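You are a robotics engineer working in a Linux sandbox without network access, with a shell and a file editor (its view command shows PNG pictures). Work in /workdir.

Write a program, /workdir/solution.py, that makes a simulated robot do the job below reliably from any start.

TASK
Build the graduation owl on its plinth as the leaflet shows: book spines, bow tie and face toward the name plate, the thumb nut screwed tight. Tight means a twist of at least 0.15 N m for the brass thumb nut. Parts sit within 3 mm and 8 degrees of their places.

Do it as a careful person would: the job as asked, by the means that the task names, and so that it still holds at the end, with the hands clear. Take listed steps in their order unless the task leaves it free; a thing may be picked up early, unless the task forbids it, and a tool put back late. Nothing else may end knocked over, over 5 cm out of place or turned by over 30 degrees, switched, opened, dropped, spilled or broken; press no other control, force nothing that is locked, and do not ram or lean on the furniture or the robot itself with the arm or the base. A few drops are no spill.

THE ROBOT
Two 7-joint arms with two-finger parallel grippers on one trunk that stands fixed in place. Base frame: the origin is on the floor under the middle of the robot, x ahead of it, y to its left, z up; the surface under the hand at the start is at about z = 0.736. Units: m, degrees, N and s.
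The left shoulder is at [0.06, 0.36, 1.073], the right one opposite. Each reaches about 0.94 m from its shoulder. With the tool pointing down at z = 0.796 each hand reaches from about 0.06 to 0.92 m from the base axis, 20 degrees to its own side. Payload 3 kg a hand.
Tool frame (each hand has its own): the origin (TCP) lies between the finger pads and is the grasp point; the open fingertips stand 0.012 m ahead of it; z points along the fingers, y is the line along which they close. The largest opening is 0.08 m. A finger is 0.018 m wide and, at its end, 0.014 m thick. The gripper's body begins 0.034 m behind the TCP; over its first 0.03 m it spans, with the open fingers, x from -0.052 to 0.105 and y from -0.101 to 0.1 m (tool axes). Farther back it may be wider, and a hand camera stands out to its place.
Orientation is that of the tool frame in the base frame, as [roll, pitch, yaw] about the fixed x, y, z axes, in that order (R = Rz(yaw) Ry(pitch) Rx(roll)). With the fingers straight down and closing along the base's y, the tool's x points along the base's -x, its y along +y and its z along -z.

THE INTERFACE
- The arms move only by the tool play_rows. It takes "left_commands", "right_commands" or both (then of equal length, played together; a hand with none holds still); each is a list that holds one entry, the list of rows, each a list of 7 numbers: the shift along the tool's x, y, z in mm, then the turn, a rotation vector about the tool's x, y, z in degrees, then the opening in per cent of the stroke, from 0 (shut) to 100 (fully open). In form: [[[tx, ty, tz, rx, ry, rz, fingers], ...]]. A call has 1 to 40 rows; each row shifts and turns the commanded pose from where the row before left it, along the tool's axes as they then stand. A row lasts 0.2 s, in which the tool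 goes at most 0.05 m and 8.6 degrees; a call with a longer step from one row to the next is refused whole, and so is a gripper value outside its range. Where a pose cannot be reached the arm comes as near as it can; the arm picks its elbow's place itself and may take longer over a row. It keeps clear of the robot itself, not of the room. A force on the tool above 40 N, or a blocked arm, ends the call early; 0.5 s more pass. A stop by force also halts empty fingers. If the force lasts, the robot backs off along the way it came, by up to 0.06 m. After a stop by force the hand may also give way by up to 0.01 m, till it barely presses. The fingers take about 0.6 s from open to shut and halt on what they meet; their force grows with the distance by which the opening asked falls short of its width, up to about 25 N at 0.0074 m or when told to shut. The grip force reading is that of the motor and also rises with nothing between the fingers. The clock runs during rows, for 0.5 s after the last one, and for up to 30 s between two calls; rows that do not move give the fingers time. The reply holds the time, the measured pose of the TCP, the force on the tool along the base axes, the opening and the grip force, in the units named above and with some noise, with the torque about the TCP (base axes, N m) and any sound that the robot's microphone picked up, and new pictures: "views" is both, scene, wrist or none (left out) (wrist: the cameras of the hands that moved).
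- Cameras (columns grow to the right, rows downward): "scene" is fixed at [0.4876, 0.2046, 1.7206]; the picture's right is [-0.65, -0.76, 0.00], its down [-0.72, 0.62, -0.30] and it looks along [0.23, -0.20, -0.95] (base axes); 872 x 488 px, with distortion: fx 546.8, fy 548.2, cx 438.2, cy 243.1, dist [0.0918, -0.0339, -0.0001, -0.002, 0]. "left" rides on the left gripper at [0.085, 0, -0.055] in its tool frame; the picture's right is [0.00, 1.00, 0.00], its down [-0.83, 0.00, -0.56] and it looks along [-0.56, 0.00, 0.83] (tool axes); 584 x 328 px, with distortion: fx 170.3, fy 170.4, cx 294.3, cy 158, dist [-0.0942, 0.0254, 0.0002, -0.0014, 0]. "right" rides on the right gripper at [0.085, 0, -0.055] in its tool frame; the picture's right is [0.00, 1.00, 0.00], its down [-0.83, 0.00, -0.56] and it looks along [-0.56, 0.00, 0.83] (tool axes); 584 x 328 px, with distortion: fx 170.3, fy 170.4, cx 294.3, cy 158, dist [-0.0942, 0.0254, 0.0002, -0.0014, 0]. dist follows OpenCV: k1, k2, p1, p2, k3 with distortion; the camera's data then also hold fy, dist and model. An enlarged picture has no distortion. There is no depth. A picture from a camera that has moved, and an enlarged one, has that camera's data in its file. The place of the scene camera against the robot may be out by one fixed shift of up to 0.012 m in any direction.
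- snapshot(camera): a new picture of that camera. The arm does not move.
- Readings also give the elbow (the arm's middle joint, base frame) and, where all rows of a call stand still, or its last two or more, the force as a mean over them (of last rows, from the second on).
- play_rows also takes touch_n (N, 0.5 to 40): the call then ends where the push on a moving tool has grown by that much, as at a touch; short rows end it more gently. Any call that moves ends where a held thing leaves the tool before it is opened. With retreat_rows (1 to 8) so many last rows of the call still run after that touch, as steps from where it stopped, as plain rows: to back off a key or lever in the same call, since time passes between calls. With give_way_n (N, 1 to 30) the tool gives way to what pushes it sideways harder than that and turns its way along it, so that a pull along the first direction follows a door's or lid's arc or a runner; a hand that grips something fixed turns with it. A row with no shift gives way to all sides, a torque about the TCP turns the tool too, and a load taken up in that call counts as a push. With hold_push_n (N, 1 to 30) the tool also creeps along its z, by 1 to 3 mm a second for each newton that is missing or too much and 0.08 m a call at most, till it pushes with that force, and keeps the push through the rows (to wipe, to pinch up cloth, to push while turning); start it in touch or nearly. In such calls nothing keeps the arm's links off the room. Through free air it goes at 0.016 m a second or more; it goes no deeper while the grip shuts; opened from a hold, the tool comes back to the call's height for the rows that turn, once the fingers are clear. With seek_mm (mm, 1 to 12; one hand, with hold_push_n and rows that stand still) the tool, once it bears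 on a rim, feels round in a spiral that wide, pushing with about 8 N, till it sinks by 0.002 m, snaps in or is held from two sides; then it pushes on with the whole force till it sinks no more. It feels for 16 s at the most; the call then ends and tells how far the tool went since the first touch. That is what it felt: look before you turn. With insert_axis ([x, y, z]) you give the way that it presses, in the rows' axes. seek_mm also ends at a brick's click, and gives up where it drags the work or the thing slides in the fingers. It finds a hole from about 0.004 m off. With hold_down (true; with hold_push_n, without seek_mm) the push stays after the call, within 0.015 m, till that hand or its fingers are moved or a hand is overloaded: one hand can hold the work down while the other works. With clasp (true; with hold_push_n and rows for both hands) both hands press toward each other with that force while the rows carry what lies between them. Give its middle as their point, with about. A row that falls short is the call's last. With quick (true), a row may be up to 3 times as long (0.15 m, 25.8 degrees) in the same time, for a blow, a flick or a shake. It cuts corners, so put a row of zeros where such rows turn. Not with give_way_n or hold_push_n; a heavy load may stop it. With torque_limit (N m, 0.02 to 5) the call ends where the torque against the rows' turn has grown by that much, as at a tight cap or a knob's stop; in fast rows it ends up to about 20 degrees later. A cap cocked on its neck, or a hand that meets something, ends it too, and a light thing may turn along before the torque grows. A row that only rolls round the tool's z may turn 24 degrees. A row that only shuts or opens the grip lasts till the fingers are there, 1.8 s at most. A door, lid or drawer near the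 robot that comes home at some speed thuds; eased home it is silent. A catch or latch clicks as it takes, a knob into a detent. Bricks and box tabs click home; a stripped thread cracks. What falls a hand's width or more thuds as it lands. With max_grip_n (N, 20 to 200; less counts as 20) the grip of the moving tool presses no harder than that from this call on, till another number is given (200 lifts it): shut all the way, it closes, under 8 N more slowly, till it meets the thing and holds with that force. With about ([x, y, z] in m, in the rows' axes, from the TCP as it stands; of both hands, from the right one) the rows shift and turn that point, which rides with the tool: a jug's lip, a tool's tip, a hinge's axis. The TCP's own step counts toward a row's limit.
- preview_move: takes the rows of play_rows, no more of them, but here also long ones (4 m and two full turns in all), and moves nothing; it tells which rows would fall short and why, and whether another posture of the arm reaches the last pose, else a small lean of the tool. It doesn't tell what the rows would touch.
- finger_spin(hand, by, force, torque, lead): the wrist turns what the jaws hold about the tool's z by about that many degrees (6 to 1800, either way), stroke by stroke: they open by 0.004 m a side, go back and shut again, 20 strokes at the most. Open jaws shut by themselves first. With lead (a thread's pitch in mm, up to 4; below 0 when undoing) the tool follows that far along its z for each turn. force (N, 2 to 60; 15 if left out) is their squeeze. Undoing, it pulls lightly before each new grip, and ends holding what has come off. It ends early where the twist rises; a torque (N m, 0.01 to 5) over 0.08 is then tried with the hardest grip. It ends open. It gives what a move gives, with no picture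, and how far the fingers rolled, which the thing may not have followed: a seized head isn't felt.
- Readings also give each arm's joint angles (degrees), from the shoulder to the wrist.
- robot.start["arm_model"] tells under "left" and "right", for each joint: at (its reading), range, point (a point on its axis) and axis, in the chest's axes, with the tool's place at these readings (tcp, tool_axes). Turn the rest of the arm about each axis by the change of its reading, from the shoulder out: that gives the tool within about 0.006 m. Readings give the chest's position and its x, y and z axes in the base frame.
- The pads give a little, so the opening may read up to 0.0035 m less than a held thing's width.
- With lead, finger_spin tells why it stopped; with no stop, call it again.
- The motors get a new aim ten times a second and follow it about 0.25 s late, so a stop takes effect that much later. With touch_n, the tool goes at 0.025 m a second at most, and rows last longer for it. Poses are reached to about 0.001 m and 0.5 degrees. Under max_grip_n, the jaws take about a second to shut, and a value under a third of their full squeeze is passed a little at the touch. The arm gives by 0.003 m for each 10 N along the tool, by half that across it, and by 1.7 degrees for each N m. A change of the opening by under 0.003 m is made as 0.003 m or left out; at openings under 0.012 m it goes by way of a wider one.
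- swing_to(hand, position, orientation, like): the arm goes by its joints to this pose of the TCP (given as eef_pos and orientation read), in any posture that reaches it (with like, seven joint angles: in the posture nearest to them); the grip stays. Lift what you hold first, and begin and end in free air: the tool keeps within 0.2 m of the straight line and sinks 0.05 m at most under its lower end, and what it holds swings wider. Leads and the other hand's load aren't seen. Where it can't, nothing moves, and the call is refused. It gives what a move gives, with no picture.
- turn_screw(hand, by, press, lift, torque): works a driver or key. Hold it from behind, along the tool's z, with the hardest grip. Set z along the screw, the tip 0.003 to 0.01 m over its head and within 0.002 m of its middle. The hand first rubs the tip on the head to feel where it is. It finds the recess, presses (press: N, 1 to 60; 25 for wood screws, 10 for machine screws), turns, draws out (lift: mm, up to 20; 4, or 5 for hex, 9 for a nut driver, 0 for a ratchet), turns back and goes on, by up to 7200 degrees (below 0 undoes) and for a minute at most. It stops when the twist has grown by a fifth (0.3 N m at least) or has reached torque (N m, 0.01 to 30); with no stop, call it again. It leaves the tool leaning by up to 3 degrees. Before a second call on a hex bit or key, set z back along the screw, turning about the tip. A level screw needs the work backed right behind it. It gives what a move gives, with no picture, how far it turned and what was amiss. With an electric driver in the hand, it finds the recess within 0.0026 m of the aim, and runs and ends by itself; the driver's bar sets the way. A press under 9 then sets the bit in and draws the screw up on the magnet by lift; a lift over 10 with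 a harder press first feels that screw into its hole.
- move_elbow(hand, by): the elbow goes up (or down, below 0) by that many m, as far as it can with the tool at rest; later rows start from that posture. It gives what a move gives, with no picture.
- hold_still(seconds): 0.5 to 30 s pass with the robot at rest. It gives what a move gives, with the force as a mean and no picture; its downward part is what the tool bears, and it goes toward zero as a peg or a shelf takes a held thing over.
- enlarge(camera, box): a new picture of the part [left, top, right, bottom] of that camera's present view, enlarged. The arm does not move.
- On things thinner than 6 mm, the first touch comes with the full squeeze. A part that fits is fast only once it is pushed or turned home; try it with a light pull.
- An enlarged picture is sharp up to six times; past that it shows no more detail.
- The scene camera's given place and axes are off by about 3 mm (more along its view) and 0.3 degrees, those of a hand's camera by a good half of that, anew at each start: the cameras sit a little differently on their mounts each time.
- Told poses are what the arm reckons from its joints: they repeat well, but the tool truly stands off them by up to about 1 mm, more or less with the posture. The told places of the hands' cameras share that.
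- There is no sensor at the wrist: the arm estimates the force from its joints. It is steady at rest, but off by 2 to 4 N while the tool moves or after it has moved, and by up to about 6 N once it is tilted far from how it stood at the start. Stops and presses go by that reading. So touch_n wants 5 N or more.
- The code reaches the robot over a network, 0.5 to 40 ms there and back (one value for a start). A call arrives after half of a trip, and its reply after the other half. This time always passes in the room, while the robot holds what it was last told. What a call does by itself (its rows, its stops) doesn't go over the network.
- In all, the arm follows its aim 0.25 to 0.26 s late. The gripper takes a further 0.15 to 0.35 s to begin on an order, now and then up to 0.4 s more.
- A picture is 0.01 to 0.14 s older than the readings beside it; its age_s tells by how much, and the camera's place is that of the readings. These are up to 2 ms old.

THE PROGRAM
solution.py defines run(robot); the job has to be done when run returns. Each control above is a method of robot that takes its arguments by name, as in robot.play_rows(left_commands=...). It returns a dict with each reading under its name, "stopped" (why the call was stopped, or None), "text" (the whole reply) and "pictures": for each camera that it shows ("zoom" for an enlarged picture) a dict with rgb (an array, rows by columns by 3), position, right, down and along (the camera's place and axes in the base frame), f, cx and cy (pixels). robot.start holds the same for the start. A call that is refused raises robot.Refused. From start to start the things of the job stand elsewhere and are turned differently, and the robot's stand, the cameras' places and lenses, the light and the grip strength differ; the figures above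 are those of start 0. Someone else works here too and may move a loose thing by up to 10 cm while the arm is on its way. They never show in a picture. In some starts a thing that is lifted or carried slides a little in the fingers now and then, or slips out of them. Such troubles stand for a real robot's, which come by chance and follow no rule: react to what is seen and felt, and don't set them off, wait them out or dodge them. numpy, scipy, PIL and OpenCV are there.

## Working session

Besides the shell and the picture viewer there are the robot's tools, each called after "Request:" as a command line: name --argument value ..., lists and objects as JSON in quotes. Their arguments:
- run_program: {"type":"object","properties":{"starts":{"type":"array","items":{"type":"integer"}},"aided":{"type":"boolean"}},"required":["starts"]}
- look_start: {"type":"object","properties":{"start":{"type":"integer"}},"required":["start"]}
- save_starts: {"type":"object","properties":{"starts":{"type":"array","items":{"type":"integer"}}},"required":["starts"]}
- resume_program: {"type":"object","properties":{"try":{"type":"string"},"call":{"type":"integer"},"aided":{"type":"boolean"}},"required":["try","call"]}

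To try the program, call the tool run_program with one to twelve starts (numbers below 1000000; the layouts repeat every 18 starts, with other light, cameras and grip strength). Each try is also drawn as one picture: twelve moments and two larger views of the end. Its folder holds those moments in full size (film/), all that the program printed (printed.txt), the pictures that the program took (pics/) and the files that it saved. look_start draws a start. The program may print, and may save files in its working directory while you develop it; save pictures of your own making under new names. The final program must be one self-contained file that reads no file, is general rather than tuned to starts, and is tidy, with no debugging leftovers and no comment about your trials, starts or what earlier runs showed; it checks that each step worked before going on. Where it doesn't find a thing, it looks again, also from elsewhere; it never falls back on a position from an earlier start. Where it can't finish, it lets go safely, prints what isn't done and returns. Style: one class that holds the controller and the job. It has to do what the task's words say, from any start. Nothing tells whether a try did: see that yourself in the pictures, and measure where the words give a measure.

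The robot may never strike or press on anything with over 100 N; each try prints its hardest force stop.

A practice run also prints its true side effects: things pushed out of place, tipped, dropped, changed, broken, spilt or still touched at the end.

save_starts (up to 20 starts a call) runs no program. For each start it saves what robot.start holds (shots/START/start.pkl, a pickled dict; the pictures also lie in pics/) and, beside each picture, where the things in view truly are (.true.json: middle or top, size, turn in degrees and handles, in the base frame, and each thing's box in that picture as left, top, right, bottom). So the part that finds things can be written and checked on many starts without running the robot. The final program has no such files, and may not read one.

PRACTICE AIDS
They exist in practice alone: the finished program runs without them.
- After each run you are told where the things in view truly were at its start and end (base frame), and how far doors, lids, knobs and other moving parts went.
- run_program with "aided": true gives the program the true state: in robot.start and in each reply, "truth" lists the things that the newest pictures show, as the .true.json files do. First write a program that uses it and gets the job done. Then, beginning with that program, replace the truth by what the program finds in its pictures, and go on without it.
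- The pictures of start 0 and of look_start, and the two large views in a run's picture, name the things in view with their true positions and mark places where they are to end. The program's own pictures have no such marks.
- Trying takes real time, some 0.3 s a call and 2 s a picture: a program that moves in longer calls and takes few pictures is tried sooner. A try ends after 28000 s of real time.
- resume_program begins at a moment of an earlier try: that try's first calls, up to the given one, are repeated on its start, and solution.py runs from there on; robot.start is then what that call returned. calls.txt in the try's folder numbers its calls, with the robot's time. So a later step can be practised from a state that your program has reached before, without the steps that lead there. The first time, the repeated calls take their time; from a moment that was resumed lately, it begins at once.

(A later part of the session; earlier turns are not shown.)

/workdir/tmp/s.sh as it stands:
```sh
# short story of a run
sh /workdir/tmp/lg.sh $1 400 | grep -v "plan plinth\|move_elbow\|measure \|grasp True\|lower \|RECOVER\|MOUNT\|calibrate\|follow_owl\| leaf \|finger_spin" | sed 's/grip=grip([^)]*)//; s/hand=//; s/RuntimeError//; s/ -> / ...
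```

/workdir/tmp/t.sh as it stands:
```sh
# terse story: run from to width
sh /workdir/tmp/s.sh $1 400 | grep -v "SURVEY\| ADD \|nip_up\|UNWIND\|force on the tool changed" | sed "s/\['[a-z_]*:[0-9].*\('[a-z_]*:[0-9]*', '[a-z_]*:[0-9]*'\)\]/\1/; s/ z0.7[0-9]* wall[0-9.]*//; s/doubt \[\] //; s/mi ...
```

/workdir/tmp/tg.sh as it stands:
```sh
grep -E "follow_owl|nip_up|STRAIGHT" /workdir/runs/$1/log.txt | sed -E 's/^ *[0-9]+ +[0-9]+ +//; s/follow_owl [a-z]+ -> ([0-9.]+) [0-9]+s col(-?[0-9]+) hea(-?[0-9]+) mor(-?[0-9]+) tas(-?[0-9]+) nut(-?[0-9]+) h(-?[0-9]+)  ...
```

```bash
cd /workdir; cat src/e_plan.py
```

```text
# ---------------------------------------------------------------- reach and clearance

DOWN = turn(Y, 180)  # fingers down, the camera toward -x
SIDE = {"left": 1, "right": -1}
OTHER = {"left": "right", "right": "left"}
HIGH = 1.04  # a height of the tool that clears all that stands on the table
SWAY = 0.045  # how far the forearm may be from where it would be with the elbow up
NEAREST_WALL = 0.55  # the room is free at least this far to the left
PARK = {hand: shift(0.41, 0.38 * SIDE[hand], HIGH) @ DOWN for hand in HANDS}
PALM = shape(*hand_shape(0).solids[4:])
FOREARM = shape(solid("any", np.vstack([lathe([(50, -115), (50, 115)], 8)[:, [0, 2, 1]], lathe([(58, -390)], 8)]), 0))


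def forearm_pose(shoulder, tools):
    """Where the forearm of an arm with its elbow up is for tool poses: at the wrist, y along
    the wrist's hinge and z pointing away from the elbow."""
    upper, lower = 0.3266, 0.3928
    axis = tools[..., :3, 2]
    hub = tools[..., :3, 3] - 0.207 * axis - shoulder
    hinge = unit(cross(Z, hub))
    for _ in range(6):
        wrist = hub - 0.088 * unit(cross(axis, hinge))
        span, plane = norm(wrist, axis=-1), unit(cross(Z, wrist))
        dip = np.arccos(np.clip((span ** 2 + lower ** 2 - upper ** 2) / (2 * span * lower), -1, 1)) + 0.2116
        along = unit(wrist) * np.cos(dip)[..., None] + unit(cross(plane, wrist)) * np.sin(dip)[..., None]
        straight = np.clip(dot(along, axis), 0, 1)[..., None] ** 2  # near a straight wrist the elbow helps out
        hinge = unit(cross(along, axis) + 0.8 * straight * plane + 0.3 * hinge)
    poses, across = np.array(tools), unit(cross(hinge, along))
    poses[..., :3, :] = np.stack([across, cross(along, across), along, wrist + shoulder], -1)
    return poses


def crowding(hand, joints, wall):
    """How near joints are to the other hand at rest or to a wall on the left; over 1 is too near."""
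    apart = norm(joints[..., :2] - PARK[OTHER[hand]][:2, 3], axis=-1)
    wall = np.maximum(NEAREST_WALL, wall - 0.14 * abs(0.8 - joints[..., 0]))  # it may run askew
    return np.maximum((0.45 - apart) / 0.17, (joints[..., 1] + 0.18 - wall) / 0.06)


def strain(hand, shoulder, tools, wall):
    """How hard tool poses are for an arm: 0 is easy, infinite is out of reach or crowded."""
    arm = forearm_pose(shoulder, tools)
    hinge, along, wrist = (arm[..., :3, k] for k in (1, 2, 3))
    axis, point = tools[..., :3, 2], tools[..., :3, 3]
    span, out = norm(wrist - shoulder, axis=-1), unit(cross(axis, hinge))
    twist = np.degrees(np.arccos(np.clip(dot(hinge, unit(cross(Z, wrist - shoulder))), -1, 1)))
    flex = np.degrees(np.arctan2(dot(cross(along, axis), hinge), dot(along, axis)))
    roll = SIDE[hand] * np.degrees(np.arctan2(-dot(tools[..., :3, 1], out), -dot(tools[..., :3, 0], out)))
    joints = np.array([point - 0.06 * axis, point - 0.207 * axis, wrist])
    used = [(span - 0.64) / 0.074, (0.4 - span) / 0.12, (twist - 45) / 85, (abs(flex - 73) - 48) / 50,
            (abs((roll + 225) % 360 - 180) - 120) / 36, crowding(hand, joints, wall).max(0), 20 * axis[..., 2]]
    used = np.maximum(used, 0)
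    cocked = np.maximum(axis[..., 2] - along[..., 2] + 0.05, 0) * np.maximum(dot(along, axis), 0)
    flat = np.maximum(axis[..., 2] + 0.55, 0)
    return np.where(used.max(0) < 1, (2 * used ** 3 + 6 * used ** 12).sum(0) + 9 * cocked + 40 * flat ** 2, np.inf)


def kinematics(model, angles):
    """The tool's pose, and a point and the axis of each joint, for joint angles; in the chest's axes."""
    link, points, axes = np.eye(4), [], []
    for point, axis, angle in zip(np.array(model["point"]), np.array(model["axis"]), angles - model["at"]):
        points.append(link[:3, :3] @ point + link[:3, 3])
        axes.append(link[:3, :3] @ axis)
        link = link @ shift(*point) @ turn(axis, angle) @ shift(*-point)
    tool = shift(*model["tcp"])
    tool[:3, :3] = np.transpose(model["tool_axes"])
    return link @ tool, np.array(points), np.array(axes)


def rehearse(model, angles, way):
    """Follows tool poses with the least motion of the joints, as the arm does. Gives, for each pose,
    the miss, how near (in degrees) each joint is to its end, and the place of the elbow."""
    angles, (low, high) = np.array(angles, float), np.transpose(model["range"])
    misses, spare, elbows = [], [], []
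    for goal in way:
        for _ in range(3):
            tool, points, axes = kinematics(model, angles)
            rates = np.r_[cross(axes, tool[:3, 3] - points).T, 0.3 * axes.T]
            miss = np.r_[goal[:3, 3] - tool[:3, 3], 0.3 * np.radians(rotvec(goal @ inv(tool)))]
            angles += np.degrees(rates.T @ np.linalg.solve(rates @ rates.T + 2e-4 * np.eye(6), miss))
        misses.append(norm(miss))
        spare.append(np.minimum(angles - low, high - angles))
        elbows.append(points[3])
    return np.array(misses), np.array(spare), np.array(elbows)


def tilt_of(tool):
    """The turn about a level axis that leans the tool from straight down, as a rotation vector."""
    return unit(cross(-Z, tool[:3, 2])) * np.degrees(np.arccos(np.clip(-tool[2, 2], -1, 1)))


def swings(start, goal):
    """The two straight ways between tool poses, spinning one way round or the other, in small steps."""
    first, last = tilt_of(start), tilt_of(goal)
    upright = turn(-first) @ shift(*-start[:3, 3]) @ start
    short = rotvec(turn(-last) @ goal @ inv(upright))[2]
    for spin in (short, short - np.copysign(360, short)):
        count = 2 * int(max(gap(start, goal)[0] / 0.04, np.hypot(spin, norm(last - first)) / 7.5) + 1)
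        yield np.array([shift(*(start[:3, 3] + s * (goal[:3, 3] - start[:3, 3]))) @ turn(first + s * (last - first))
                        @ turn(Z, s * spin) @ upright for s in np.linspace(0, 1, count + 1)])


def summit(things):
    """The highest point of (shape, pose) pairs over each small patch of the table."""
    points = np.vstack([np.zeros((0, 3))] + [placed(pose, form.skin) for form, pose in things])
    points = points[np.argsort(-points[:, 2])]
    return points[np.unique(np.round(points[:, :2] / (2 * MM)) @ (1, 4096), return_index=True)[1]]


def rise_needed(things, cloud, floor, margin):
    """How far (shape, pose) pairs have to go up (below 0: may go down) to stay above a floor and
    above a cloud of points, keeping a margin."""
    need = -np.inf
    for form, pose in things:
        corners = placed(pose, form.corners)
        need = max(need, floor + margin - corners[:, 2].min())
        nearby = under(cloud, corners, margin)
        for piece in form.solids:
            points = under(nearby, placed(pose, piece.corners), margin)
            if len(points):
                normals = piece.planes[:, :3] @ pose[:3, :3].T
                slope = normals[:, 2:] + 1e-9
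                meet = (normals @ (points - pose[:3, 3]).T + piece.planes[:, 3:] - margin) / slope
                first, last = meet[slope[:, 0] > 0].max(0), meet[slope[:, 0] < 0].min(0)
                need = last.max(where=last > first, initial=need)
    return need


def meets(things, name, pose, margin=25 * MM):
    """Whether (shape, pose) pairs that come down from above get near a thing at a pose."""
    return rise_needed(things, placed(pose, SHAPES[name].skin), 0, margin) > 0


def under(cloud, corners, margin):
    low, high = corners.min(0) - margin, corners.max(0) + margin
    x, y = cloud[:, 0], cloud[:, 1]
    return cloud[(x > low[0]) & (x < high[0]) & (y > low[1]) & (y < high[1])]


# ---------------------------------------------------------------- grips and seats

def grip(yaw, lean, height, width, out=0.0, ahead=3.0, cost=0.0, skew=np.eye(4)):
    """A grip on a part. The fingers close along the part's y, turned by yaw, on a point at that
    height, out from its axis and ahead of the TCP. They lean about that line (above 0: the
    camera goes up). Opened, they clear its width."""
    pose = at(z=height) @ skew @ turn(Z, yaw) @ at(out) @ DOWN @ turn(Y, lean) @ at(z=-ahead)
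    return Record(pose=pose, width=width, cost=cost + 2 * (lean < -20))


def grips_for(name):
    leans = (-70, -50, -32, -18, 0, 20, 35, 43, 50, 70)
    if "book" in name:
        length, width = np.ptp(SHAPES[name].corners, axis=0)[:2] / MM
        sides = [(0, width, 31, 0, 0), (90, length, 17, 3, 1)][:1 + (length < 77)]
        return [grip(yaw + half, lean, 8, span, out, ahead, cost) for yaw, span, end, ahead, cost in sides
                for half in (0, 180) for lean in leans for out in (-end, 0, end) if out * lean >= 0]
    if name == "body":
        return [grip(yaw, lean, 30, 55, 0, 4, abs(lean) / 100) for yaw in range(0, 360, 20) for lean in leans]
    if name == "head":
        return [grip(yaw + half, lean, 22, 56, 0, 4, 2 * (abs(yaw) > 20) + abs(lean) / 100)
                for half in (90, 270) for yaw in (0, 16, -16, 60, -60) for lean in leans]
    if name == "collar":
        return [grip(yaw, lean, 6, 42, cost=3, skew=at(y=-7.4)) for yaw in (0, 180) for lean in leans] + [
            grip(yaw + half, lean, 6, 27.2) for half in (90, 270) for yaw in range(-28, 29, 14) for lean in leans]
    if name == "mortarboard":
        return [grip(yaw, lean, 14, 56, out, cost=abs(lean) / 100) for yaw in range(0, 360, 90) for lean in leans
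                for out in (-17, 0, 17) if out * lean > 0 or not out]
    if name == "tassel":
        return [grip(yaw + half, lean, 3, 20.8, -0.15 * np.sign(lean) * max(0, 45 - abs(lean)),
                     cost=min(abs(lean) / 15, 5) + abs(yaw) / 100) for half in (0, 180)
                for yaw in (0, 20, -20, 40, -40) for lean in range(-75, 76, 15)]
    if name == "nut":
        return [grip(yaw, lean, 5, 25) for yaw in range(0, 360, 15) for lean in leans]
    if name == "plinth":
        return [grip(yaw, lean, height, width, 0, 2, cost + abs(lean) / 30) for yaw in range(0, 360, 90)
                for lean in (-40, -20, 0, 20, 40) for height, width, cost in ((168, 10, 0), (178, 10, 15), (194, 5, 30))]
    skews = [(np.eye(4), 0)] + [(turn(axis, 15), 14) for axis in (X, -X, Z, -Z)]
    return [grip(yaw, lean, 29.4, 36, out * (abs(lean) > 30), 4, cost, skew)
            for yaw, out in ((0, 2), (180, -2)) for lean in range(-114, 121, 12) for skew, cost in skews]


def clear_of_table(name, grips):
    """The grips, and raised copies of those whose fingertips would touch the table as the part rests on it."""
    keep, ups = (1.5 if name == "tassel" or "wing" in name else 2.5) * MM, np.array(RESTS[name])[:, 2]
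    for grip in grips:
        tips = placed(grip.pose, box(9.5, grip.width / 2, (-6.5, 12)) * MM)
        lifts = np.maximum(0, keep - (tips @ ups[:, :3].T).min(0) - ups[:, 3])
        _, tilted, steep = (ups[:, :3] @ grip.pose[:3, :3]).T
        offered = (steep < -0.55) & (abs(tilted) < 0.1)
        for lift in {tuple(lift) for lift in (lifts[:, None] * ups[:, :3] + 0.0)[offered]} or [(0, 0, 0)]:
            yield Record(pose=shift(*lift) @ grip.pose, width=grip.width, cost=grip.cost)


GRIPS = {name: list(clear_of_table(name, grips_for(name))) for name in SHAPES if name not in ("leaflet", "stand")}
HOOKS = [turn(Z, yaw) @ at(SLOT - TAB, 0, -BRIDGE) for yaw in (0, 180)]  # wings in a pair of slots
SEATS = {  # the parts' places on the plinth, in the leaflet's order
    "red book": [at(z=14)], "green book": [at(z=30)], "blue book": [at(z=46)], "body": [at(z=62)],
    "wing": [at(z=114) @ hook for hook in HOOKS], "second wing": [at(z=114) @ hook for hook in HOOKS],
    "collar": [at(z=114)], "head": [at(z=126)],
    "mortarboard": [at(z=166) @ turn(Z, yaw) for yaw in range(0, 360, 90)],
    "tassel": [at(z=182) @ turn(Z, -18.5)],  # the nut takes it on to -20
    "nut": [at(z=188) @ turn(Z, yaw) for yaw in range(0, 360, 30)],
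}
FALLS = dict.fromkeys(("wing", "second wing", "tassel", "nut"), 0.3)  # the fall in mm that costs 1, else 3
LONGEST_FALLS = {"wing": 6, "second wing": 6, "head": 57, "mortarboard": 17, "tassel": 3.5, "nut": 3, "plinth": 3}  # else 70
PLAY = {"wing": 10, "second wing": 10, "nut": 20}  # by how many degrees a seated part may seem to be off, else 7
REGRIP = 11  # what it costs to put a thing down and grip it anew
OWL = {name: seats[name == "second wing"] for name, seats in SEATS.items()}


def owl_shape(built):
    """The plinth with some parts as one shape, without the faint edges between the books and the loose tassel."""
    return shape(*[solid(list(PAINT)[piece.paint], placed(pose, piece.corners) / MM,
                         3 if len(piece.rim) and "book" not in name else 0)
                   for name, pose in {"plinth": np.eye(4), **built}.items() if name != "tassel"
                   for piece in SHAPES[name].solids])


@lru_cache(None)
def seating_grips(name):
    """The grips by which a part can be taken all the way to its place on the owl."""
    before = list(OWL)[:list(OWL).index(name)]
    cloud = summit([(SHAPES["plinth"], np.eye(4))] + [(SHAPES[part], OWL[part]) for part in before])
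    return [grip for grip in GRIPS[name] if (name != "nut" or grip.pose[2, 2] < -0.999) and all(
        rise_needed([(hand_shape(min(80, round(grip.width + extra))), OWL[name] @ grip.pose)], cloud, 0, MM)
        < 2 * FALLS.get(name, 3) * MM for extra in (0, 12))]


def landings(name, in_hand):
    """Tool poses in which a held part may be let go just over the origin, and what each costs.
    It is to come to lie as nearly upright as it can; a wing, with its tab down."""
    form, wanted = SHAPES[name], X if "wing" in name else Z
    tools = np.array([DOWN @ turn(Y, lean) for lean in range(-48, 67, 3)])
    parts = tools @ in_hand
    own, hands = placed(parts, form.corners)[..., 2].min(1), placed(tools, hand_shape(80).corners)[..., 2].min(1)
    fall = np.maximum(own - hands + 2 * MM, 0)
    tools[:, :3, 3] = np.c_[-placed(parts, form.middle[None])[:, 0, :2], fall - own]
    ends = toppled(form, parts[:, 2, :3])
    askew = ndimage.maximum_filter1d(np.arccos(0.9999 * ends @ wanted), 5)
    return tools, 20 * askew + 6 * norm(ends - parts[:, 2, :3], axis=1) + fall / (2 * MM)


def makeshift_grips(name, pose, table):
    """Grips straight across a part as it lies, for when no proper grip will do. They cost by how
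    squarely the fingers meet it and by how well it can be laid down again."""
    skin = placed(pose, SHAPES[name].skin)
    for piece, yaw, lean in itertools.product(matter(SHAPES[name])[:2], range(0, 360, 10), (-34, -15, 10, 35, 51)):
        centre = placed(pose, piece.corners).mean(0)
        lowest = table - placed(DOWN @ turn(Y, lean), box(9.5, 0, 12) * MM)[:, 2].min() + 2 * MM
        frame = shift(*centre[:2], max(lowest, centre[2] + 2 * MM, skin[:, 2].max() - 22 * MM + abs(lean) * MM / 5))
        frame = frame @ turn(Z, yaw)
        x, y, z = placed(inv(frame @ DOWN @ turn(Y, lean)), skin).T / MM
        across, inner = (y[(abs(x) < half) & (abs(z - 2.5) < 9.5)] for half in (9.5, 5))
        if len(inner) and 4 < np.ptp(across) < 70:
            made = grip(0, lean, 0, np.ptp(across), 0, 0, skew=inv(pose) @ frame @ at(y=(across.min() + across.max()) / 2))
            made.cost += 2 * (made.width - np.ptp(inner)) + landings(name, inv(made.pose))[1].min()
            yield made


def slips_over(form, place, grip):
    """Whether the open hand can come down to a grip, and go up from it, without meeting the thing itself."""
    jaws = hand_shape(min(80, round(grip.width + 8)))
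    return rise_needed([(jaws, place @ grip.pose)], placed(place, form.skin), 0, 0.5 * MM) <= 0


def cheapest_route(first, stops, last, gripping):
    """The cheapest chain of grips from a start over up to three stops to an end. first holds a cost
    for each grip, stops and last a row of them for each place. Gives the cost and, for each
    move, the grip and the place at which it ends."""
    holding, links = [first], []
    for _ in range(3 if len(stops) else 0):
        arrive = holding[-1] + stops
        leave = arrive.min(1)[:, None] + stops + gripping + REGRIP
        holding.append(leave.min(0))
        links.append((arrive.argmin(1), leave.argmin(0)))
    totals = np.array(holding)[:, None] + last
    moves, end, choice = np.unravel_index(totals.argmin(), totals.shape)
    route = [(choice, end)]
    for came_with, came_from in reversed(links[:moves]):
        stop = came_from[route[0][0]]
        route.insert(0, (came_with[stop], stop))
    return totals.min(), route
```

```bash
cd /workdir; sh tmp/t.sh 044_start1016 2430 | grep -v "plan \|PUT_DOWN" | head -50; echo; sh tmp/t.sh 044_start1012 | grep -v "plan \|PUT_DOWN" | grep -n "INJECT\|RAISED\|thud" | head -20; echo;  sh tmp/t.sh 044_start1042 | grep -v "plan \|PUT_DOWN" | head -50
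```

```text
2433 grasp False #149 q1.15 moved [0.7 -0.1 -1.3 0.2 -0.1 -0.1] (879.3,242.7,761.7 y-25.4 t0.1) err[-0.0 -0.2 0.7 y-0 T0] op54.5
2434 INJECT DROP head (768.7,252.2,878.6 y2.3 t5.2)
2435 !! play_rows ['heard: thud'] 
2437 RAISED ('the head has slipped out of the hand') 'reach:1137', 'follow:1131'
2481 identify 14s doubt ['head'] #150 q1.13
2486 examine head None 
2536 identify 9s doubt ['head'] #151 q1.15
2540 examine head None 
2581 identify 14s doubt ['head'] #152 q1.16
2590 examine head None 
2640 identify 8s doubt ['head'] #153 q1.17
2646 examine head None 
2646 RAISED ('the head is not to be seen') ['add:1957', 'bring:1928']
2688 identify 13s doubt ['head'] #154 q1.17
2693 examine head None 
2743 identify 8s doubt ['head'] #155 q1.14
2748 examine head #156 q0.80 (668.0,3.2,744.8 y13.7 t2.6) err[-1.6 -3.1 -1.0 y129 T163]
2762 grasp False #159 q0.78 moved [1. 0.6 0.7 -0.8 3.1 -0.3] (666.2,-0.3,766.2 y11.0 t13.6) err[-3.1 -2.7 0.4 y128 T163] op54.6
2773 follow FAILED left (658.5,325.9,943.5 y-76.7 t149.0) aim (659.9,325.8,936.6 y-76.7 t148.9)  [0.0, 1.4, 1.2]
2783 grasp False #165 q0.85 moved [0.6 -0.1 0.3 -0.9 2.5 0.3] (659.3,322.9,948.0 y28.9 t2.6) err[-2.1 -3.0 -0.8 y127 T176] op54.6
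2785 grasp False #166 q0.80 moved [-0.6 -0. -0.3 1.4 -2.1 0.4] (659.7,324.1,942.6 y30.5 t2.4) err[-1.9 -3.4 -0.5 y128 T176] op54.6
2789 follow FAILED left (659.0,325.2,944.5 y-76.9 t148.8) aim (659.8,325.9,936.3 y-77.0 t148.5)  [0.1, 0.5, -0.7]
2801 follow FAILED left (659.6,325.6,945.4 y-78.7 t149.0) aim (659.4,325.8,936.2 y-79.0 t149.0)  [-1.2, 0.7, -1.8]
2802 RAISED ('the head does not go onto the plinth') ['mount:1874', 'insert:1749']
2803 SET_ASIDE
2848 identify 2s doubt ['head'] #171 q1.17
2853 examine head #172 q1.23 (664.2,82.3,780.1 y-171.9 t180.0) err[0.6 -0.9 -1.9 y-1 T178]
2853 FISH_OUT head
2867 grasp False #175 q1.37 moved [-0.2 1.8 -0.7 0.1 -0.2 -0.1] (666.4,82.0,800.3 y-172.7 t179.8) err[0.8 0.7 0.3 y-2 T180] op54.5
2867 SET_ASIDE
2914 identify 6s doubt ['head'] #176 q1.15
2919 examine head #177 q1.29 (654.9,136.6,765.1 y-178.0 t82.0) err[-2.9 -0.2 -1.1 y14 T81]
2959 grasp False #188 q1.35 moved [0.3 0. -1.3 -0.1 -0.1 -0.] (764.2,-114.5,761.7 y40.4 t0.1) err[0.2 -0.5 0.7 y0 T0] op55.4
2965 INJECT DROP mortarboard (695.6,318.3,966.0 y-150.3 t0.2)
2968 RAISED ('the mortarboard has slipped out of the hand') 'reach:1137', 'follow:1131'
3011 identify 1s doubt ['mortarboard'] #189 q1.20
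3016 examine mortarboard #190 q1.38 (784.6,320.2,756.1 y-129.5 t180.0) err[-0.4 0.2 0.1 y-1 T180]
3016 FISH_OUT mortarboard
3027 grasp False #193 q1.64 moved [-4.7 1. 3.2 -7.8 2.1 -12.6] (784.3,315.7,775.9 y-114.7 t177.8) err[1.3 3.0 -0.1 y-7 T180] op55.0
3027 SET_ASIDE
3029 follow FAILED left (659.9,149.6,777.0 y90.0 t120.2) aim (659.6,150.1,774.5 y90.0 t120.0)  [3.4, -1.4, 3.8]
3072 identify 1s doubt ['mortarboard'] #194 q1.19
3077 examine mortarboard #195 q1.25 (660.5,126.7,740.1 y90.2 t0.0) err[0.5 -0.3 0.1 y0 T0]
3104 BRING_IN_REACH done [17]
3115 grasp False #206 q1.52 moved [0. 1.1 -0.2 -0. 0.1 2.9] (659.8,-31.7,807.7 y-87.5 t0.3) err[0.7 1.5 1.8 y1 T0] op20.0
3145 grasp False #214 q1.49 moved [1.1 0.1 -1.4 -0.3 -1.5 0.2] (862.6,29.6,761.6 y-2.7 t1.4) err[0.7 -0.4 1.0 y-2 T0] op24.4
3162 grasp False #218 q1.79 moved [0.3 0.1 -1.4 0. -0.2 -0.1] (738.3,63.4,761.4 y-7.4 t0.2) err[-1.8 0.4 0.8 y7 T0] op24.2
3173 follow FAILED left (659.0,324.6,948.2 y-150.0 t179.6) aim (659.4,324.5,947.8 y-150.1 t179.7)  [1.1, 1.1, 1.5]
3173 TIGHTEN left
3320 END real 4180 built 11

10:297 INJECT DROP collar (573.0,0.3,978.2 y-165.0 t0.2)
11:298 !! play_rows ['heard: thud'] 
12:299 !! play_rows ['heard: thud'] 
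13:300 RAISED ('the collar has slipped out of the hand') 'reach:1137', 'follow:1131'
18:465 RAISED ('the collar is not to be seen') ['add:1957', 'bring:1928']
23:631 RAISED ('the collar is not to be seen') ['add:1957', 'bring:1928']
28:795 RAISED ('the collar is not to be seen') ['add:1957', 'bring:1928']
33:959 RAISED ('the collar is not to be seen') ['add:1957', 'bring:1928']
38:1125 RAISED ('the collar is not to be seen') ['add:1957', 'bring:1928']
43:1289 RAISED ('the collar is not to be seen') ['add:1957', 'bring:1928']
48:1453 RAISED ('the collar is not to be seen') ['add:1957', 'bring:1928']
53:1617 RAISED ('the collar is not to be seen') ['add:1957', 'bring:1928']
58:1783 RAISED ('the collar is not to be seen') ['add:1957', 'bring:1928']
63:1947 RAISED ('the collar is not to be seen') ['add:1957', 'bring:1928']
68:2111 RAISED ('the collar is not to be seen') ['add:1957', 'bring:1928']

50 identify 26s #1 q1.27
55 examine red book #2 q1.48 (752.8,160.0,737.7 y-149.0 t0.0) err[0.8 1.0 -1.3 y0 T0]
55 BRING_IN_REACH done [167, 167, 182, 172, 178, 151, 183, 190, 180, 179, 193]
67 !! play_rows ['stopped in row 13 (left hand): the held thing left the tool] 
67 RAISED ('the red book has slipped out of the hand') 'reach:1137', 'follow:1131'
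111 identify 2s doubt ['red book'] #6 q1.15
116 examine red book #7 q1.44 (868.3,113.2,739.2 y-175.1 t0.0) err[0.3 1.2 0.2 y180 T180]
217 CLEAR_WAY .. body ..
217 SHIFT_TO plinth ..
234 BRING_IN_REACH done [240, 144, 144, 144, 144, 144, 144, 144, 144, 144, 144]
234 CLEAR_WAY .. body ..
234 BRING_IN_REACH done [144, 144, 144, 144, 144, 144, 144, 144, 144, 144, 144]
234 FISH_OUT body
242 RAISED ('the fingers did not close on the body as they should') ['fish_out:2009', 'pick:1692']
284 identify 1s #42 q0.79
284 CLEAR_WAY .. body ..
284 BRING_IN_REACH done [144, 144, 144, 144, 144, 144, 144, 144, 144, 144, 144]
284 FISH_OUT body
289 RAISED ('the body is not where it was') 'check_surroundings:1487', 'miss:1465'
331 identify 5s doubt ['body'] #43 q0.78
331 examine body (1010.3,257.5,734.7 y82.6 t1.2) err[4.6 1.0 -4.3 y-2 T0]
331 CLEAR_WAY .. body ..
331 BRING_IN_REACH done [144, 144, 144, 144, 144, 144, 144, 144, 144, 144, 144]
331 FISH_OUT body
331 CLEAR_WAY .. body .. ..
331 RAISED ('no grip is free on the body') ['fish_out:2011']
373 identify 2s #44 q0.80
373 CLEAR_WAY .. body ..
373 BRING_IN_REACH done [144, 144, 144, 144, 144, 144, 144, 144, 144, 144, 144]
373 FISH_OUT body
373 CLEAR_WAY .. body .. ..
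373 RAISED ('no grip is free on the body') ['fish_out:2011']
415 identify 1s #45 q0.81
415 CLEAR_WAY .. body ..
415 BRING_IN_REACH done [144, 144, 144, 144, 144, 144, 144, 144, 144, 144, 144]
415 FISH_OUT body
415 CLEAR_WAY .. body .. ..
415 RAISED ('no grip is free on the body') ['fish_out:2011']
457 identify 1s #46 q0.78
457 CLEAR_WAY .. body ..
457 BRING_IN_REACH done [144, 144, 144, 144, 144, 144, 144, 144, 144, 144, 144]
457 FISH_OUT body
457 CLEAR_WAY .. body .. ..
457 RAISED ('no grip is free on the body') ['fish_out:2011']
501 identify 1s #47 q0.82
501 CLEAR_WAY .. body ..
501 BRING_IN_REACH done [144, 144, 144, 144, 144, 144, 144, 144, 144, 144, 144]
501 FISH_OUT body
501 CLEAR_WAY .. body .. ..
501 RAISED ('no grip is free on the body') ['fish_out:2011']
```

```bash
cd /workdir; ls runs | tail -40 | tr '\n' ' '; echo; for r in $(ls runs | grep -E "^0(3[4-9]|4)"); do echo -n "$r: "; grep -E "follow_owl|nip_up" runs/$r/log.txt 2>/dev/null | sed -E 's/^ *[0-9]+ +[0-9]+ +//; s/follow_owl [a-z]+ -> ([0-9.]+) [0-9]+s col(-?[0-9]+) hea(-?[0-9]+) mor(-?[0-9]+) tas(-?[0-9]+) .*/\3,\4,\5/; s/nip_up.*/N/' | tr '\n' ' ' | sed -E 's/^.* ([^ N]+ [^ N]+) N/&/' | awk '{s=""; f=0; for(i=1;i<=NF;i++){ if($i=="N" && !f){f=1; s=$(i-1)" |"} else if(f && $i!="N") s=s" "$i}; print s}' | cut -c1-200; echo; done | grep -v "^$"; cat dev.py | head -150
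```

```text
031_start8 032_start39 032_start40 032_start45 033_start1000 033_start1001 033_start1002 033_start1003 033_start1004 033_start1005 034_start1001 034_start1003 034_start1004 034_start1005 035_start1001 035_start1003 035_start1004 035_start1005 036_start1000 036_start1004 036_start1006 036_start1007 037_start1008 037_start1009 037_start1010 037_start1014 037_start1015 037_start1024 038_start1024 039_start1024 040_start1014 041_start1009 042_start1009 043_start1009 044_start1011 044_start1012 044_start1013 044_start1016 044_start1017 044_start1042 
034_start1001: 0,0,-19 | 0,0,-20 0,0,-20 -1,-1,-20 -1,-1,-21 -1,-1,-21 -1,-1,-21 -1,-1,-21
034_start1003: 
034_start1004: 0,0,-19 | -5,-5,-24 -5,-5,-24 -5,-5,-24 -5,-5,-25 -4,-4,-24 -5,-5,-24 -5,-5,-24 -5,-5,-24 -5,-5,-24 -4,-4,-24
034_start1005: 
035_start1001: 
035_start1003: 
035_start1004: 
035_start1005: 
036_start1000: -1,-1,-19 | -1,-1,-20 -1,-1,-20 -1,-1,-20 -1,-1,-20 -1,-1,-20 -1,-1,-20 -1,-1,-20 -1,-1,-20
036_start1004: 
036_start1006: 
036_start1007: 0,0,-18 | -3,-3,-21 -3,-3,-21 -4,-3,-21 -4,-4,-21 -4,-4,-21 -3,-3,-21 -3,-3,-21 -3,-3,-21 -3,-3,-21 -4,-4,-21 -4,-4,-21 -3,-3,-21 -3,-3,-21 -4,-4,-21 -3,-3,-21 -3,-3,-21 -4,-4,-21 -4,-4,-21 -3,-3,-21 
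037_start1008: 0,0,-26 | -1,-1,-24 -1,-1,-24 -1,-1,-25 -1,-1,-25 -1,-1,-25 -2,-2,-25 -1,-1,-24 -1,-1,-24
037_start1009: -1,0,2 | -2,-2,1 -1,-2,1 -2,-2,0 -2,-3,0 -1,-1,2 -1,0,2 -3,-2,0 -2,-2,2 -2,-2,1 -3,-2,1 -3,-2,1 -3,-2,1 -3,-2,1 -3,-2,1 -3,-2,0 -4,-3,-1 -4,-3,-2 -2,-1,2 -3,-1,2 -3,-2,3 -4,-2,2 -4,-3,1 -4,-3,1
037_start1010: -1,-1,-22 | -3,-3,-22 -2,-2,-24 -2,-2,-24 -2,-2,-24 -2,-2,-24 -2,-2,-24 -3,-3,-25 -3,-3,-25
037_start1014: 0,0,-23 | -1,-1,-23 -1,-1,-23 -1,-1,-24 -1,-1,-23 -1,-1,-24 0,0,-23 -1,-1,-24 0,0,-23 -1,-1,-23 0,0,-23 0,0,-23 0,0,-23
037_start1015: 0,0,-19 | -1,-1,-20 -1,-1,-20 0,0,-19 -1,-1,-20 -1,-1,-20 0,-1,-19
037_start1024: 
038_start1024: 
039_start1024: 
040_start1014: 
041_start1009: -1,-1,2 | 0,-1,3 -1,-1,2 -1,-1,2 -2,-2,1 -2,-2,1 -2,-2,1 -2,-2,1
042_start1009: -1,0,-30 | -1,-1,-30 -1,-1,-31 -2,-1,-31 -1,-1,-31 -2,-2,-32 -2,-2,-32
043_start1009: 
044_start1011: 0,0,-19 | -5,-5,-23 -5,-5,-24 -6,-6,-24 -5,-5,-23 -5,-6,-24 -6,-6,-24 -5,-5,-23
044_start1012: 
044_start1013: -1,-1,-20 | -3,-6,-26 -5,-8,-27 -5,-8,-28 -5,-8,-28 -5,-8,-28 -4,-7,-27 -4,-7,-27
044_start1016: -91,-1,-20 | -93,-7,-28 -95,-9,-30 -93,-7,-28 -93,-7,-28 -93,-7,-28 -93,-6,-30 -92,-6,-29 -93,-6,-30
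044_start1017: -1,-1,-19 | -5,-5,-24 -5,-5,-24 -5,-5,-24 -6,-6,-25 -5,-5,-24 -5,-5,-24 -6,-6,-25 -5,-5,-24
044_start1042: 
"""Development wrapper: logs, compares with truth, saves overlays."""
import sys,os,time,pickle,traceback
sys.path[:0]=['/workdir','/workdir/tmp']
import owl
from owl import *
from data import NAMES,draw,dif
np.set_printoptions(precision=1,suppress=True,linewidth=200)
class Spy:
    def __init__(s,robot,log): s.r=robot;s.start=robot.start;s.Refused=robot.Refused;s.truth={};s.log=log;s.n=0;s.t=0;s.note(robot.start)
    def note(s,r):
        T={}
        for t in r.get('truth') or []:
            if t['name'] in NAMES: T.setdefault(NAMES[t['name']],[]).append(t)
        s.truth.update(T); s.t=r.get('t',s.t)
        if 'left_joint angles' in r: vars(s).setdefault('joints',[]).append((s.n,r['left_joint angles'],r['right_joint angles']))
    def __getattr__(s,name):
        def f(**k):
            r=getattr(s.r,name)(**k);s.n+=1;s.note(r)
            extra=[l[:230] for l in r['text'].split('\n') if l and not l.startswith(('left_','right_','chest','t:','stops so far','hardest press')) and 'joints allow' not in l]
            if name not in('snapshot','enlarge') and (extra or r['stopped']): s.log('!!',name,extra or r['stopped'],r.get(k.get('hand','')+'_joint angles',''))
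            return r
        return f
def fmt(p):
    if not isinstance(p,np.ndarray) or p.shape!=(4,4):
        if isinstance(p,Record) and hasattr(p,'width'):
            g=p.pose;return f"grip(z{g[:3,2]} x{g[:3,0]} at{g[:3,3]*1000})"
        if isinstance(p,Record) and hasattr(p,'cost'): return ' '.join(f'{k}={fmt(v)}' for k,v in vars(p).items())
        if isinstance(p,(float,np.floating)): return f'{p:.2f}'
        if isinstance(p,tuple): return '/'.join(map(fmt,p))
        if isinstance(p,(list,Record)): return '..'
        return str(p)
    return f"({p[0,3]*1e3:.1f},{p[1,3]*1e3:.1f},{p[2,3]*1e3:.1f} y{np.degrees(np.arctan2(p[1,0],p[0,0])):.1f} t{np.degrees(np.arccos(np.clip(p[2,2],-1,1))):.1f})"
class Dev(OwlBuilder):
    depth=0
    def __init__(s,robot):
        s.f=open('log.txt','w');s.t0=time.time();s.k=0;s.cases=[];s.store={};os.makedirs('ov',exist_ok=True)
        super().__init__(Spy(robot,s.log))
        cfg=eval(open('/workdir/tmp/cfg.txt').read());s.rng=np.random.default_rng();s.drops=[n for n in SEATS if s.rng.random()<cfg.get(n,cfg['p'])]
    def log(s,*a): print(f'{s.robot.n:4d} {s.robot.t:4.0f}'+' '*s.depth,*a,file=s.f,flush=True)
    def err(s,name):
        T=s.robot.truth.get(name.replace('second ',''))
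        if not T or name not in s.known or name=='leaflet': return ''
        p=s.known[name];m=placed(p,SHAPES[name].middle[None])[0];t=min(T,key=lambda t:norm(t['centre']-m));sym=SYMMETRY.get(name,360)
        e=(m-t['centre'])*1000
        return f"err[{e[0]:.1f} {e[1]:.1f} {e[2]:.1f} y{(np.degrees(np.arctan2(p[1,0],p[0,0]))-t['yaw']+sym/2)%sym-sym/2:.0f} T{t['tilt']}]"
    def case(s,kind,name,views,guess):
        if not views or name not in s.known: return ''
        s.k+=1
        for v in views:
            if not hasattr(v,'key'): v.key=len(s.store);s.store[v.key]=(0,dict(vars(v),rgb=cv2.imencode('.jpg',np.uint8(np.clip(v.rgb*160,0,255)))[1],maps={},screens=[([q.corners for q in f.solids],p) for f,p in v.screens]))
        s.cases.append(dict(k=s.k,kind=kind,name=name,views=[v.key for v in views],guess=guess,known=dict(s.known),built=dict(s.built),truth=dict(s.robot.truth),held=s.held and dict(vars(s.held)),tools={h:s.tool(h) for h in HANDS},z=s.table.z))
        ims=[draw(v,[(SHAPES[name],s.known[name])],s.things(name)) for v in views[-4:]]
        from mont import mont
        mont(ims,f'ov/{s.k:03d}.jpg',min(2,len(ims)))
        q=grade(SHAPES[name],s.known[name],views,s.things(name),[.05]*6,.001)[0]
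        for v in views: v.maps={}
        return f'#{s.k} q{q:.2f}'
    def measure(s,name,views,*a,**k):
        g=s.known[name]
        try: return super().measure(name,views,*a,**k)
        finally: s.log('measure',name,s.case('measure',name,views,g),fmt(s.known[name]),'moved',dif(s.known[name],g),s.err(name))
    def close_up(s,hand,name,*a):
        v=super().close_up(hand,name,*a);s.recent=getattr(s,'recent',[])[-3:]+[v];return v
    def check_grasp(s,*a,**k):
        h=s.held;b=h.pose;g=h.prior;r='FAIL'
        try: r=super().check_grasp(*a,**k);return r
        finally: s.log('grasp',r,s.case('grasp',h.name,s.recent[-1:],g),'moved',dif(h.pose,b),fmt(s.known[h.name]),s.err(h.name),f'op{s.opening(h.hand):.1f}')
    def examine(s,name,*a):
        g=s.known[name];s.recent=[];q=super().examine(name,*a);s.log('examine',name,s.case('examine',name,s.recent,g),fmt(s.known.get(name)),s.err(name));return q
    def identify(s,views):
        t=time.time();r=super().identify(views);s.log('identify',f'{time.time()-t:.0f}s z{s.table.z:.4f} wall{s.wall:.2f}','doubt',r,'missing',[n for n in SHAPES if n not in s.known],s.case('survey','plinth',views,None))
        s.log('  ',' '.join(n[:4]+s.err(n)[3:] for n in s.known));return r
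    def rel(s):
        T=s.robot.truth
        if 'plinth' not in T: return ''
        return ' '.join(f"{n[:3]}{(T[n][0]['yaw']-T['plinth'][0]['yaw']+m/2)%m-m/2:.0f}" for n,m in(('collar',360),('head',360),('mortarboard',90),('tassel',360),('nut',360)))+f" h{(T['nut'][0]['centre'][2]-T['plinth'][0]['centre'][2])*1e3:.0f} "+f"T{rotvec(s.built['tassel'])[2]:.0f} "+s.err('plinth')
    def calibrate(s,hand):
        super().calibrate(hand);s.log('calibrate',hand,s.arms[hand].offset*1000)
    def follow(s,hand,path,*a,**k):
        h=s.held
        if h and len(path)>3 and h.name in s.drops and s.rng.random()<.6:
            s.drops.remove(h.name);n=s.rng.integers(2,len(path)+1);super().follow(hand,path[:n],*a,**k);s.log('INJECT DROP',h.name,fmt(s.known[h.name]))
            s.arms[hand].jaws=min(80,h.width+6);s.play(hand,[[*s.rng.normal(0,4,2),0,0,s.rng.normal(0,2),0]]*4);s.arms[hand].aim=s.tool(hand);s.arms[hand].jaws=0;s.play(hand,[STILL]*4);path=[]
        r=super().follow(hand,path,*a,**k)
        if not r: s.log('follow FAILED',hand,fmt(s.tool(hand)),'aim',fmt(path[-1]) if len(path) else '',s.reading[hand+'_joint angles'],s.reading[hand+'_ft_force'])
        return r
    def outlook(s,*a):
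        s.quiet=1;c=super().outlook(*a);s.quiet=0;s.outl=getattr(s,'outl',[])+[round(c)];return c
    def bring_in_reach(s,*a):
        s.outl=[];t=time.time()
        try: return super().bring_in_reach(*a)
        finally: s.log('BRING_IN_REACH done',s.outl)
    def save(s):
        pickle.dump(dict(joints=s.robot.joints,cases=s.cases,views={k:v[1] for k,v in s.store.items()}),open('cases.pkl','wb'))
        s.log('END real',round(time.time()-s.t0),'built',len(s.built))
def traced(name,before=False):
    def f(s,*a,**k):
        t=time.time()
        if before: s.log(name.upper(),*map(fmt,a))
        s.depth+=1
        try: r=getattr(OwlBuilder,name)(s,*a,**k)
        except Exception as e:
            if not hasattr(e,'seen'): e.seen=1;s.log('RAISED',repr(e),[f'{x.name}:{x.lineno}' for x in traceback.extract_tb(e.__traceback__) if 'owl.py' in x.filename])
            raise
        finally: s.depth-=1
        if not before and not s.quiet: s.log(name,*map(fmt,a[name=='lower':][:1]),'->',fmt(r),f'{time.time()-t:.0f}s',*([s.rel(),fmt(s.tool(a[0]))] if name=='follow_owl' else []))
        return r
    if hasattr(OwlBuilder,name): setattr(Dev,name,f)
for n in('plan','lower','follow_owl','nip_up'): traced(n)
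owl.OwlBuilder.quiet=0
for n in('add','survey','put_down','mount','recover','tighten','set_aside','unwind','inspect','clear_way','shift_to','fish_out'): traced(n,True)
KEEP=('owl','handled','sites','tight','arms','chest','known','built','held','table','wall','clutter','seats')
def persist(s,step,*names):
    pickle.dump({k:getattr(s,k) for k in KEEP},open(f'state{s.robot.n}.pkl','wb'));return OwlBuilder.persist(s,step,*names)
Dev.persist=persist
def run(robot,job='build',state=None):
    if state: robot.start.setdefault('arm_model',{})
    d=Dev(robot)
    if state: vars(d).update(pickle.load(open(state,'rb')))
    try: getattr(d,job)() if isinstance(job,str) else job(d)
    finally: d.save()
```

```bash
cd /workdir; diff <(sed -n '/def nip_up/,/def straddle\|def follow_owl/p' tmp/src_037/f_job.py) <(sed -n '/def nip_up/,/def straddle/p' src/f_job.py); for r in 044_start1011 044_start1013 044_start1016 044_start1017 037_start1008 037_start1014 037_start1015 034_start1004 036_start1007 036_start1000; do echo $r; grep -E "nip_up|follow_owl" runs/$r/log.txt | grep -A1 nip_up | head -2 | cut -c1-170; done
```

```text
3c3,4
<         owl to the table. They lean, so that their ridges cannot catch under the nut. Gives the twist felt."""
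---
>         owl to the table. They lean, so that their ridges cannot catch under the nut. Gives the twist felt
>         and the millimetres by which the jaws moved."""
16,18c17,19
<         torques = []
<         for _ in range(3):
<             self.play(hand, [FLAT / 6 * screw] * 2)
---
>         torques, openings = [], []
>         for _ in range(5):
>             self.play(hand, [FLAT / 10 * screw] * 2)
19a21
>             openings.append(self.opening(hand))
25c27
<         return twist
---
>         return twist, np.ptp(openings)
27,39c29
<     def straighten_tassel(self, hand):
<         """Closes the fingers loosely round the place of the tassel's knot, which creeps while the nut is spun."""
<         tools = [self.known["tassel"] @ at(50, 0, 7) @ turn(Z, yaw) @ DOWN for yaw in (0, 180)]
<         tool = min(tools, key=lambda tool: min(self.effort(hand, tool), 9) + self.best_way(hand, tool)[0])
<         self.arms[hand].jaws = 50
<         self.travel(hand, at(z=30) @ tool)
<         self.reach(hand, [tool], touch_n=TOUCH)
<         for opening in (24, 18, 12, 40):
<             self.set_jaws(hand, opening)
<         self.reach(hand, [at(z=30) @ tool], pace=15)
<         self.follow_owl(hand)
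< 
<     def follow_owl(self, hand):
---
>     def straddle(self, hand, place):
044_start1011
1106 1883    nip_up left -> 0.29/0.00 49s
1108 1883    follow_owl left -> 3.22 3s col177 hea-5 mor-5 tas-23 nut-17 h97 T-19 err[-0.5 0.8 0.8 y-3 T0] (779.8,74.9,949.3 y24.1 t160.1)
044_start1013
 692 1272    nip_up left -> 0.25/0.80 51s
 694 1272    follow_owl left -> 1.45 3s col1 hea-3 mor-6 tas-26 nut118 h97 T-26 err[0.2 0.6 0.0 y-1 T0] (670.4,269.0,949.0 y107.9 t159.8)
044_start1016
3216 3853    nip_up left -> 0.37/0.20 50s
3218 3853    follow_owl left -> 2.79 3s col1 hea-93 mor-7 tas-28 nut30 h97 T-29 err[1.5 -1.5 0.4 y-0 T0] (659.1,322.6,944.7 y-21.0 t159.8)
044_start1017
 525 1168    nip_up left -> 0.18/0.00 44s
 527 1168    follow_owl left -> 3.00 3s col-4 hea-5 mor-5 tas-24 nut-48 h97 T-22 err[1.3 0.5 1.3 y-3 T0] (725.5,196.5,935.9 y14.5 t160.1)
037_start1008
 507 1190    nip_up left -> 0.13 52s
 509 1190    follow_owl left -> 0.16 6s col0 hea-1 mor-1 tas-24 nut-32 h97 err[1.9 1.7 -0.3 y-0 T0] (670.0,255.0,946.5 y20.2 t160.1)
037_start1014
 601 1313    nip_up left -> 0.20 47s
 603 1313    follow_owl left -> 0.00 7s col0 hea-1 mor-1 tas-23 nut114 h96 err[1.4 2.5 0.3 y-1 T0] (742.4,80.0,945.3 y52.9 t160.1)
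037_start1015
 570 1265    nip_up left -> 0.09 42s
 572 1265    follow_owl left -> 0.14 4s col-1 hea-1 mor-1 tas-20 nut158 h96 err[0.9 1.2 0.4 y-0 T0] (767.7,103.1,942.9 y-27.7 t160.0)
034_start1004
1652 2300    nip_up left -> 0.11 41s
1654 2300    follow_owl left -> 5.31 3s col-4 hea-5 mor-5 tas-24 nut153 h97 err[0.5 1.5 0.2 y-5 T0] (743.5,235.3,937.2 y82.4 t159.9)
036_start1007
 860 1504    nip_up left -> 0.07 40s
 862 1504    follow_owl left -> 2.86 3s col-2 hea-3 mor-3 tas-21 nut88 h96 err[0.9 1.1 0.1 y-3 T0] (653.7,274.9,949.7 y30.8 t160.2)
036_start1000
1253 2127    nip_up right -> 0.04 35s
1255 2127    follow_owl right -> 0.05 5s col-1 hea-1 mor-1 tas-20 nut135 h97 err[1.5 -2.0 -0.4 y-1 T0] (672.6,84.5,935.4 y-44.2 t159.8)
```

```bash
cd /workdir; ls runs/044_start1017 | head -40 | tr '\n' ' '; ls runs/044_start1013 | tr '\n' ' '; grep -n "TIGHTEN" -A22 runs/044_start1013/log.txt | cut -c1-220; sed -n 668,696p runs/044_start1013/calls.txt | cut -c1-200; cat solution.py
```

```text
calls.txt cases.pkl film film.png log.txt ov pics printed.txt solution.py state0.pkl state102.pkl state148.pkl state175.pkl state203.pkl state219.pkl state246.pkl state296.pkl state323.pkl state354.pkl state388.pkl state415.pkl state55.pkl calls.txt cases.pkl film film.png log.txt ov pics printed.txt solution.py state0.pkl state101.pkl state147.pkl state175.pkl state388.pkl state404.pkl state431.pkl state456.pkl state513.pkl state543.pkl state55.pkl state571.pkl state598.pkl state625.pkl 300: 649  856   TIGHTEN left
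301- 650  901    !! finger_spin ['fingers rolled: 450.0', 'strokes: 6'] [11.8, 19.4, -3.1, 110.6, 1.7, 50.0, -21.4]
302- 652  901    follow_owl left -> 10.08 6s col0 hea0 mor0 tas-19 nut65 h101 T-19 err[0.1 0.8 -0.0 y0 T0] (670.3,264.2,952.6 y150.8 t179.8)
303- 654  967    !! finger_spin ['fingers rolled: 297.0', 'strokes: 9'] [-9.5, 20.8, 19.7, 110.7, -9.0, 49.9, -129.6]
304- 656  967    follow_owl left -> 0.44 4s col0 hea0 mor0 tas-20 nut128 h101 T-20 err[1.2 1.8 -0.0 y-0 T0] (670.1,263.8,948.9 y35.6 t180.0)
305- 658 1039    !! finger_spin ['fingers rolled: 450.0', 'strokes: 8'] [0.5, 19.9, 8.7, 111.2, -3.9, 49.0, -43.3]
306- 660 1039    follow_owl left -> 3.83 4s col0 hea0 mor0 tas-19 nut43 h99 T-19 err[-0.1 1.3 -0.0 y-0 T0] (669.5,266.9,946.9 y125.5 t179.9)
307- 662 1104    !! finger_spin ['fingers rolled: 298.0', 'strokes: 9'] [-16.8, 22.0, 27.4, 110.5, -13.0, 50.7, -152.3]
308- 664 1104    follow_owl left -> 0.12 5s col0 hea0 mor0 tas-19 nut107 h99 T-19 err[1.7 1.5 -0.0 y-0 T0] (669.9,266.5,949.0 y10.5 t179.8)
309- 666 1178    !! finger_spin ['fingers rolled: 360.0', 'strokes: 8'] [6.9, 19.8, 1.6, 110.8, -0.5, 49.6, 20.7]
310- 668 1178    follow_owl left -> 3.21 4s col0 hea0 mor0 tas-19 nut113 h98 T-19 err[0.3 -0.3 -0.0 y1 T0] (670.7,269.1,948.4 y-168.1 t179.8)
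311- 670 1231    !! finger_spin ['fingers rolled: 286.0', 'strokes: 8', 'stopped: the twist at the wrist rose to the torque asked for'] [-0.9, 19.8, 10.0, 111.0, -4.6, 49.6, -40.0]
312- 672 1231    follow_owl left -> 0.10 3s col-1 hea-1 mor-1 tas-20 nut170 h97 T-20 err[0.0 1.3 0.0 y-0 T0] (669.8,268.8,948.6 y128.5 t179.9)
313- 674 1246    !! finger_spin ['fingers rolled: 2.0', 'strokes: 2', 'stopped: the twist at the wrist rose to the torque asked for'] [-1.1, 19.7, 10.2, 111.0, -4.6, 49.8, -41.4]
314- 676 1246    follow_owl left -> 0.19 3s col-1 hea-1 mor-1 tas-20 nut168 h97 T-20 err[-0.1 1.1 0.0 y-0 T0] (669.5,269.1,950.1 y127.1 t179.9)
315- 680 1253    follow_owl left -> 0.10 4s col-1 hea-1 mor-1 tas-20 nut168 h97 T-20 err[0.3 1.2 0.0 y-0 T0] (655.0,289.0,982.5 y126.0 t179.9)
316- 692 1272    nip_up left -> 0.25/0.80 51s
317- 694 1272    follow_owl left -> 1.45 3s col1 hea-3 mor-6 tas-26 nut118 h97 T-26 err[0.2 0.6 0.0 y-1 T0] (670.4,269.0,949.0 y107.9 t159.8)
318- 706 1291    nip_up left -> 0.24/0.00 50s
319- 708 1291    follow_owl left -> 0.37 3s col-1 hea-5 mor-8 tas-27 nut73 h97 T-28 err[-0.0 1.2 0.0 y-0 T0] (670.6,269.7,948.8 y100.7 t160.0)
320- 720 1310    nip_up left -> 0.30/0.00 49s
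321- 722 1310    follow_owl left -> 2.22 3s col-1 hea-5 mor-8 tas-28 nut29 h97 T-27 err[-0.3 1.2 0.0 y-2 T0] (670.4,269.7,949.6 y99.4 t160.2)
322- 734 1328    nip_up left -> 0.27/0.00 49s
668 1178.0 s enlarge
669 1181.5 s play_rows
670 1230.7 s finger_spin
671 1230.7 s snapshot
672 1230.7 s enlarge
673 1234.2 s play_rows
674 1246.4 s finger_spin
675 1246.5 s snapshot
676 1246.5 s enlarge
677 1251.1 s play_rows
678 1253.2 s play_rows
679 1253.3 s snapshot
680 1253.3 s enlarge
681 1258.7 s play_rows
682 1260.3 s play_rows
683 1261.7 s play_rows
684 1262.6 s play_rows
685 1264.1 s play_rows
686 1265.0 s play_rows
687 1265.9 s play_rows
688 1266.8 s play_rows
689 1267.8 s play_rows
690 1268.7 s play_rows
691 1271.2 s play_rows
692 1272.3 s play_rows
693 1272.4 s snapshot
694 1272.4 s enlarge
695 1277.8 s play_rows
696 1279.5 s play_rows
import sys; sys.path.insert(0,'/workdir')
from dev import run
```

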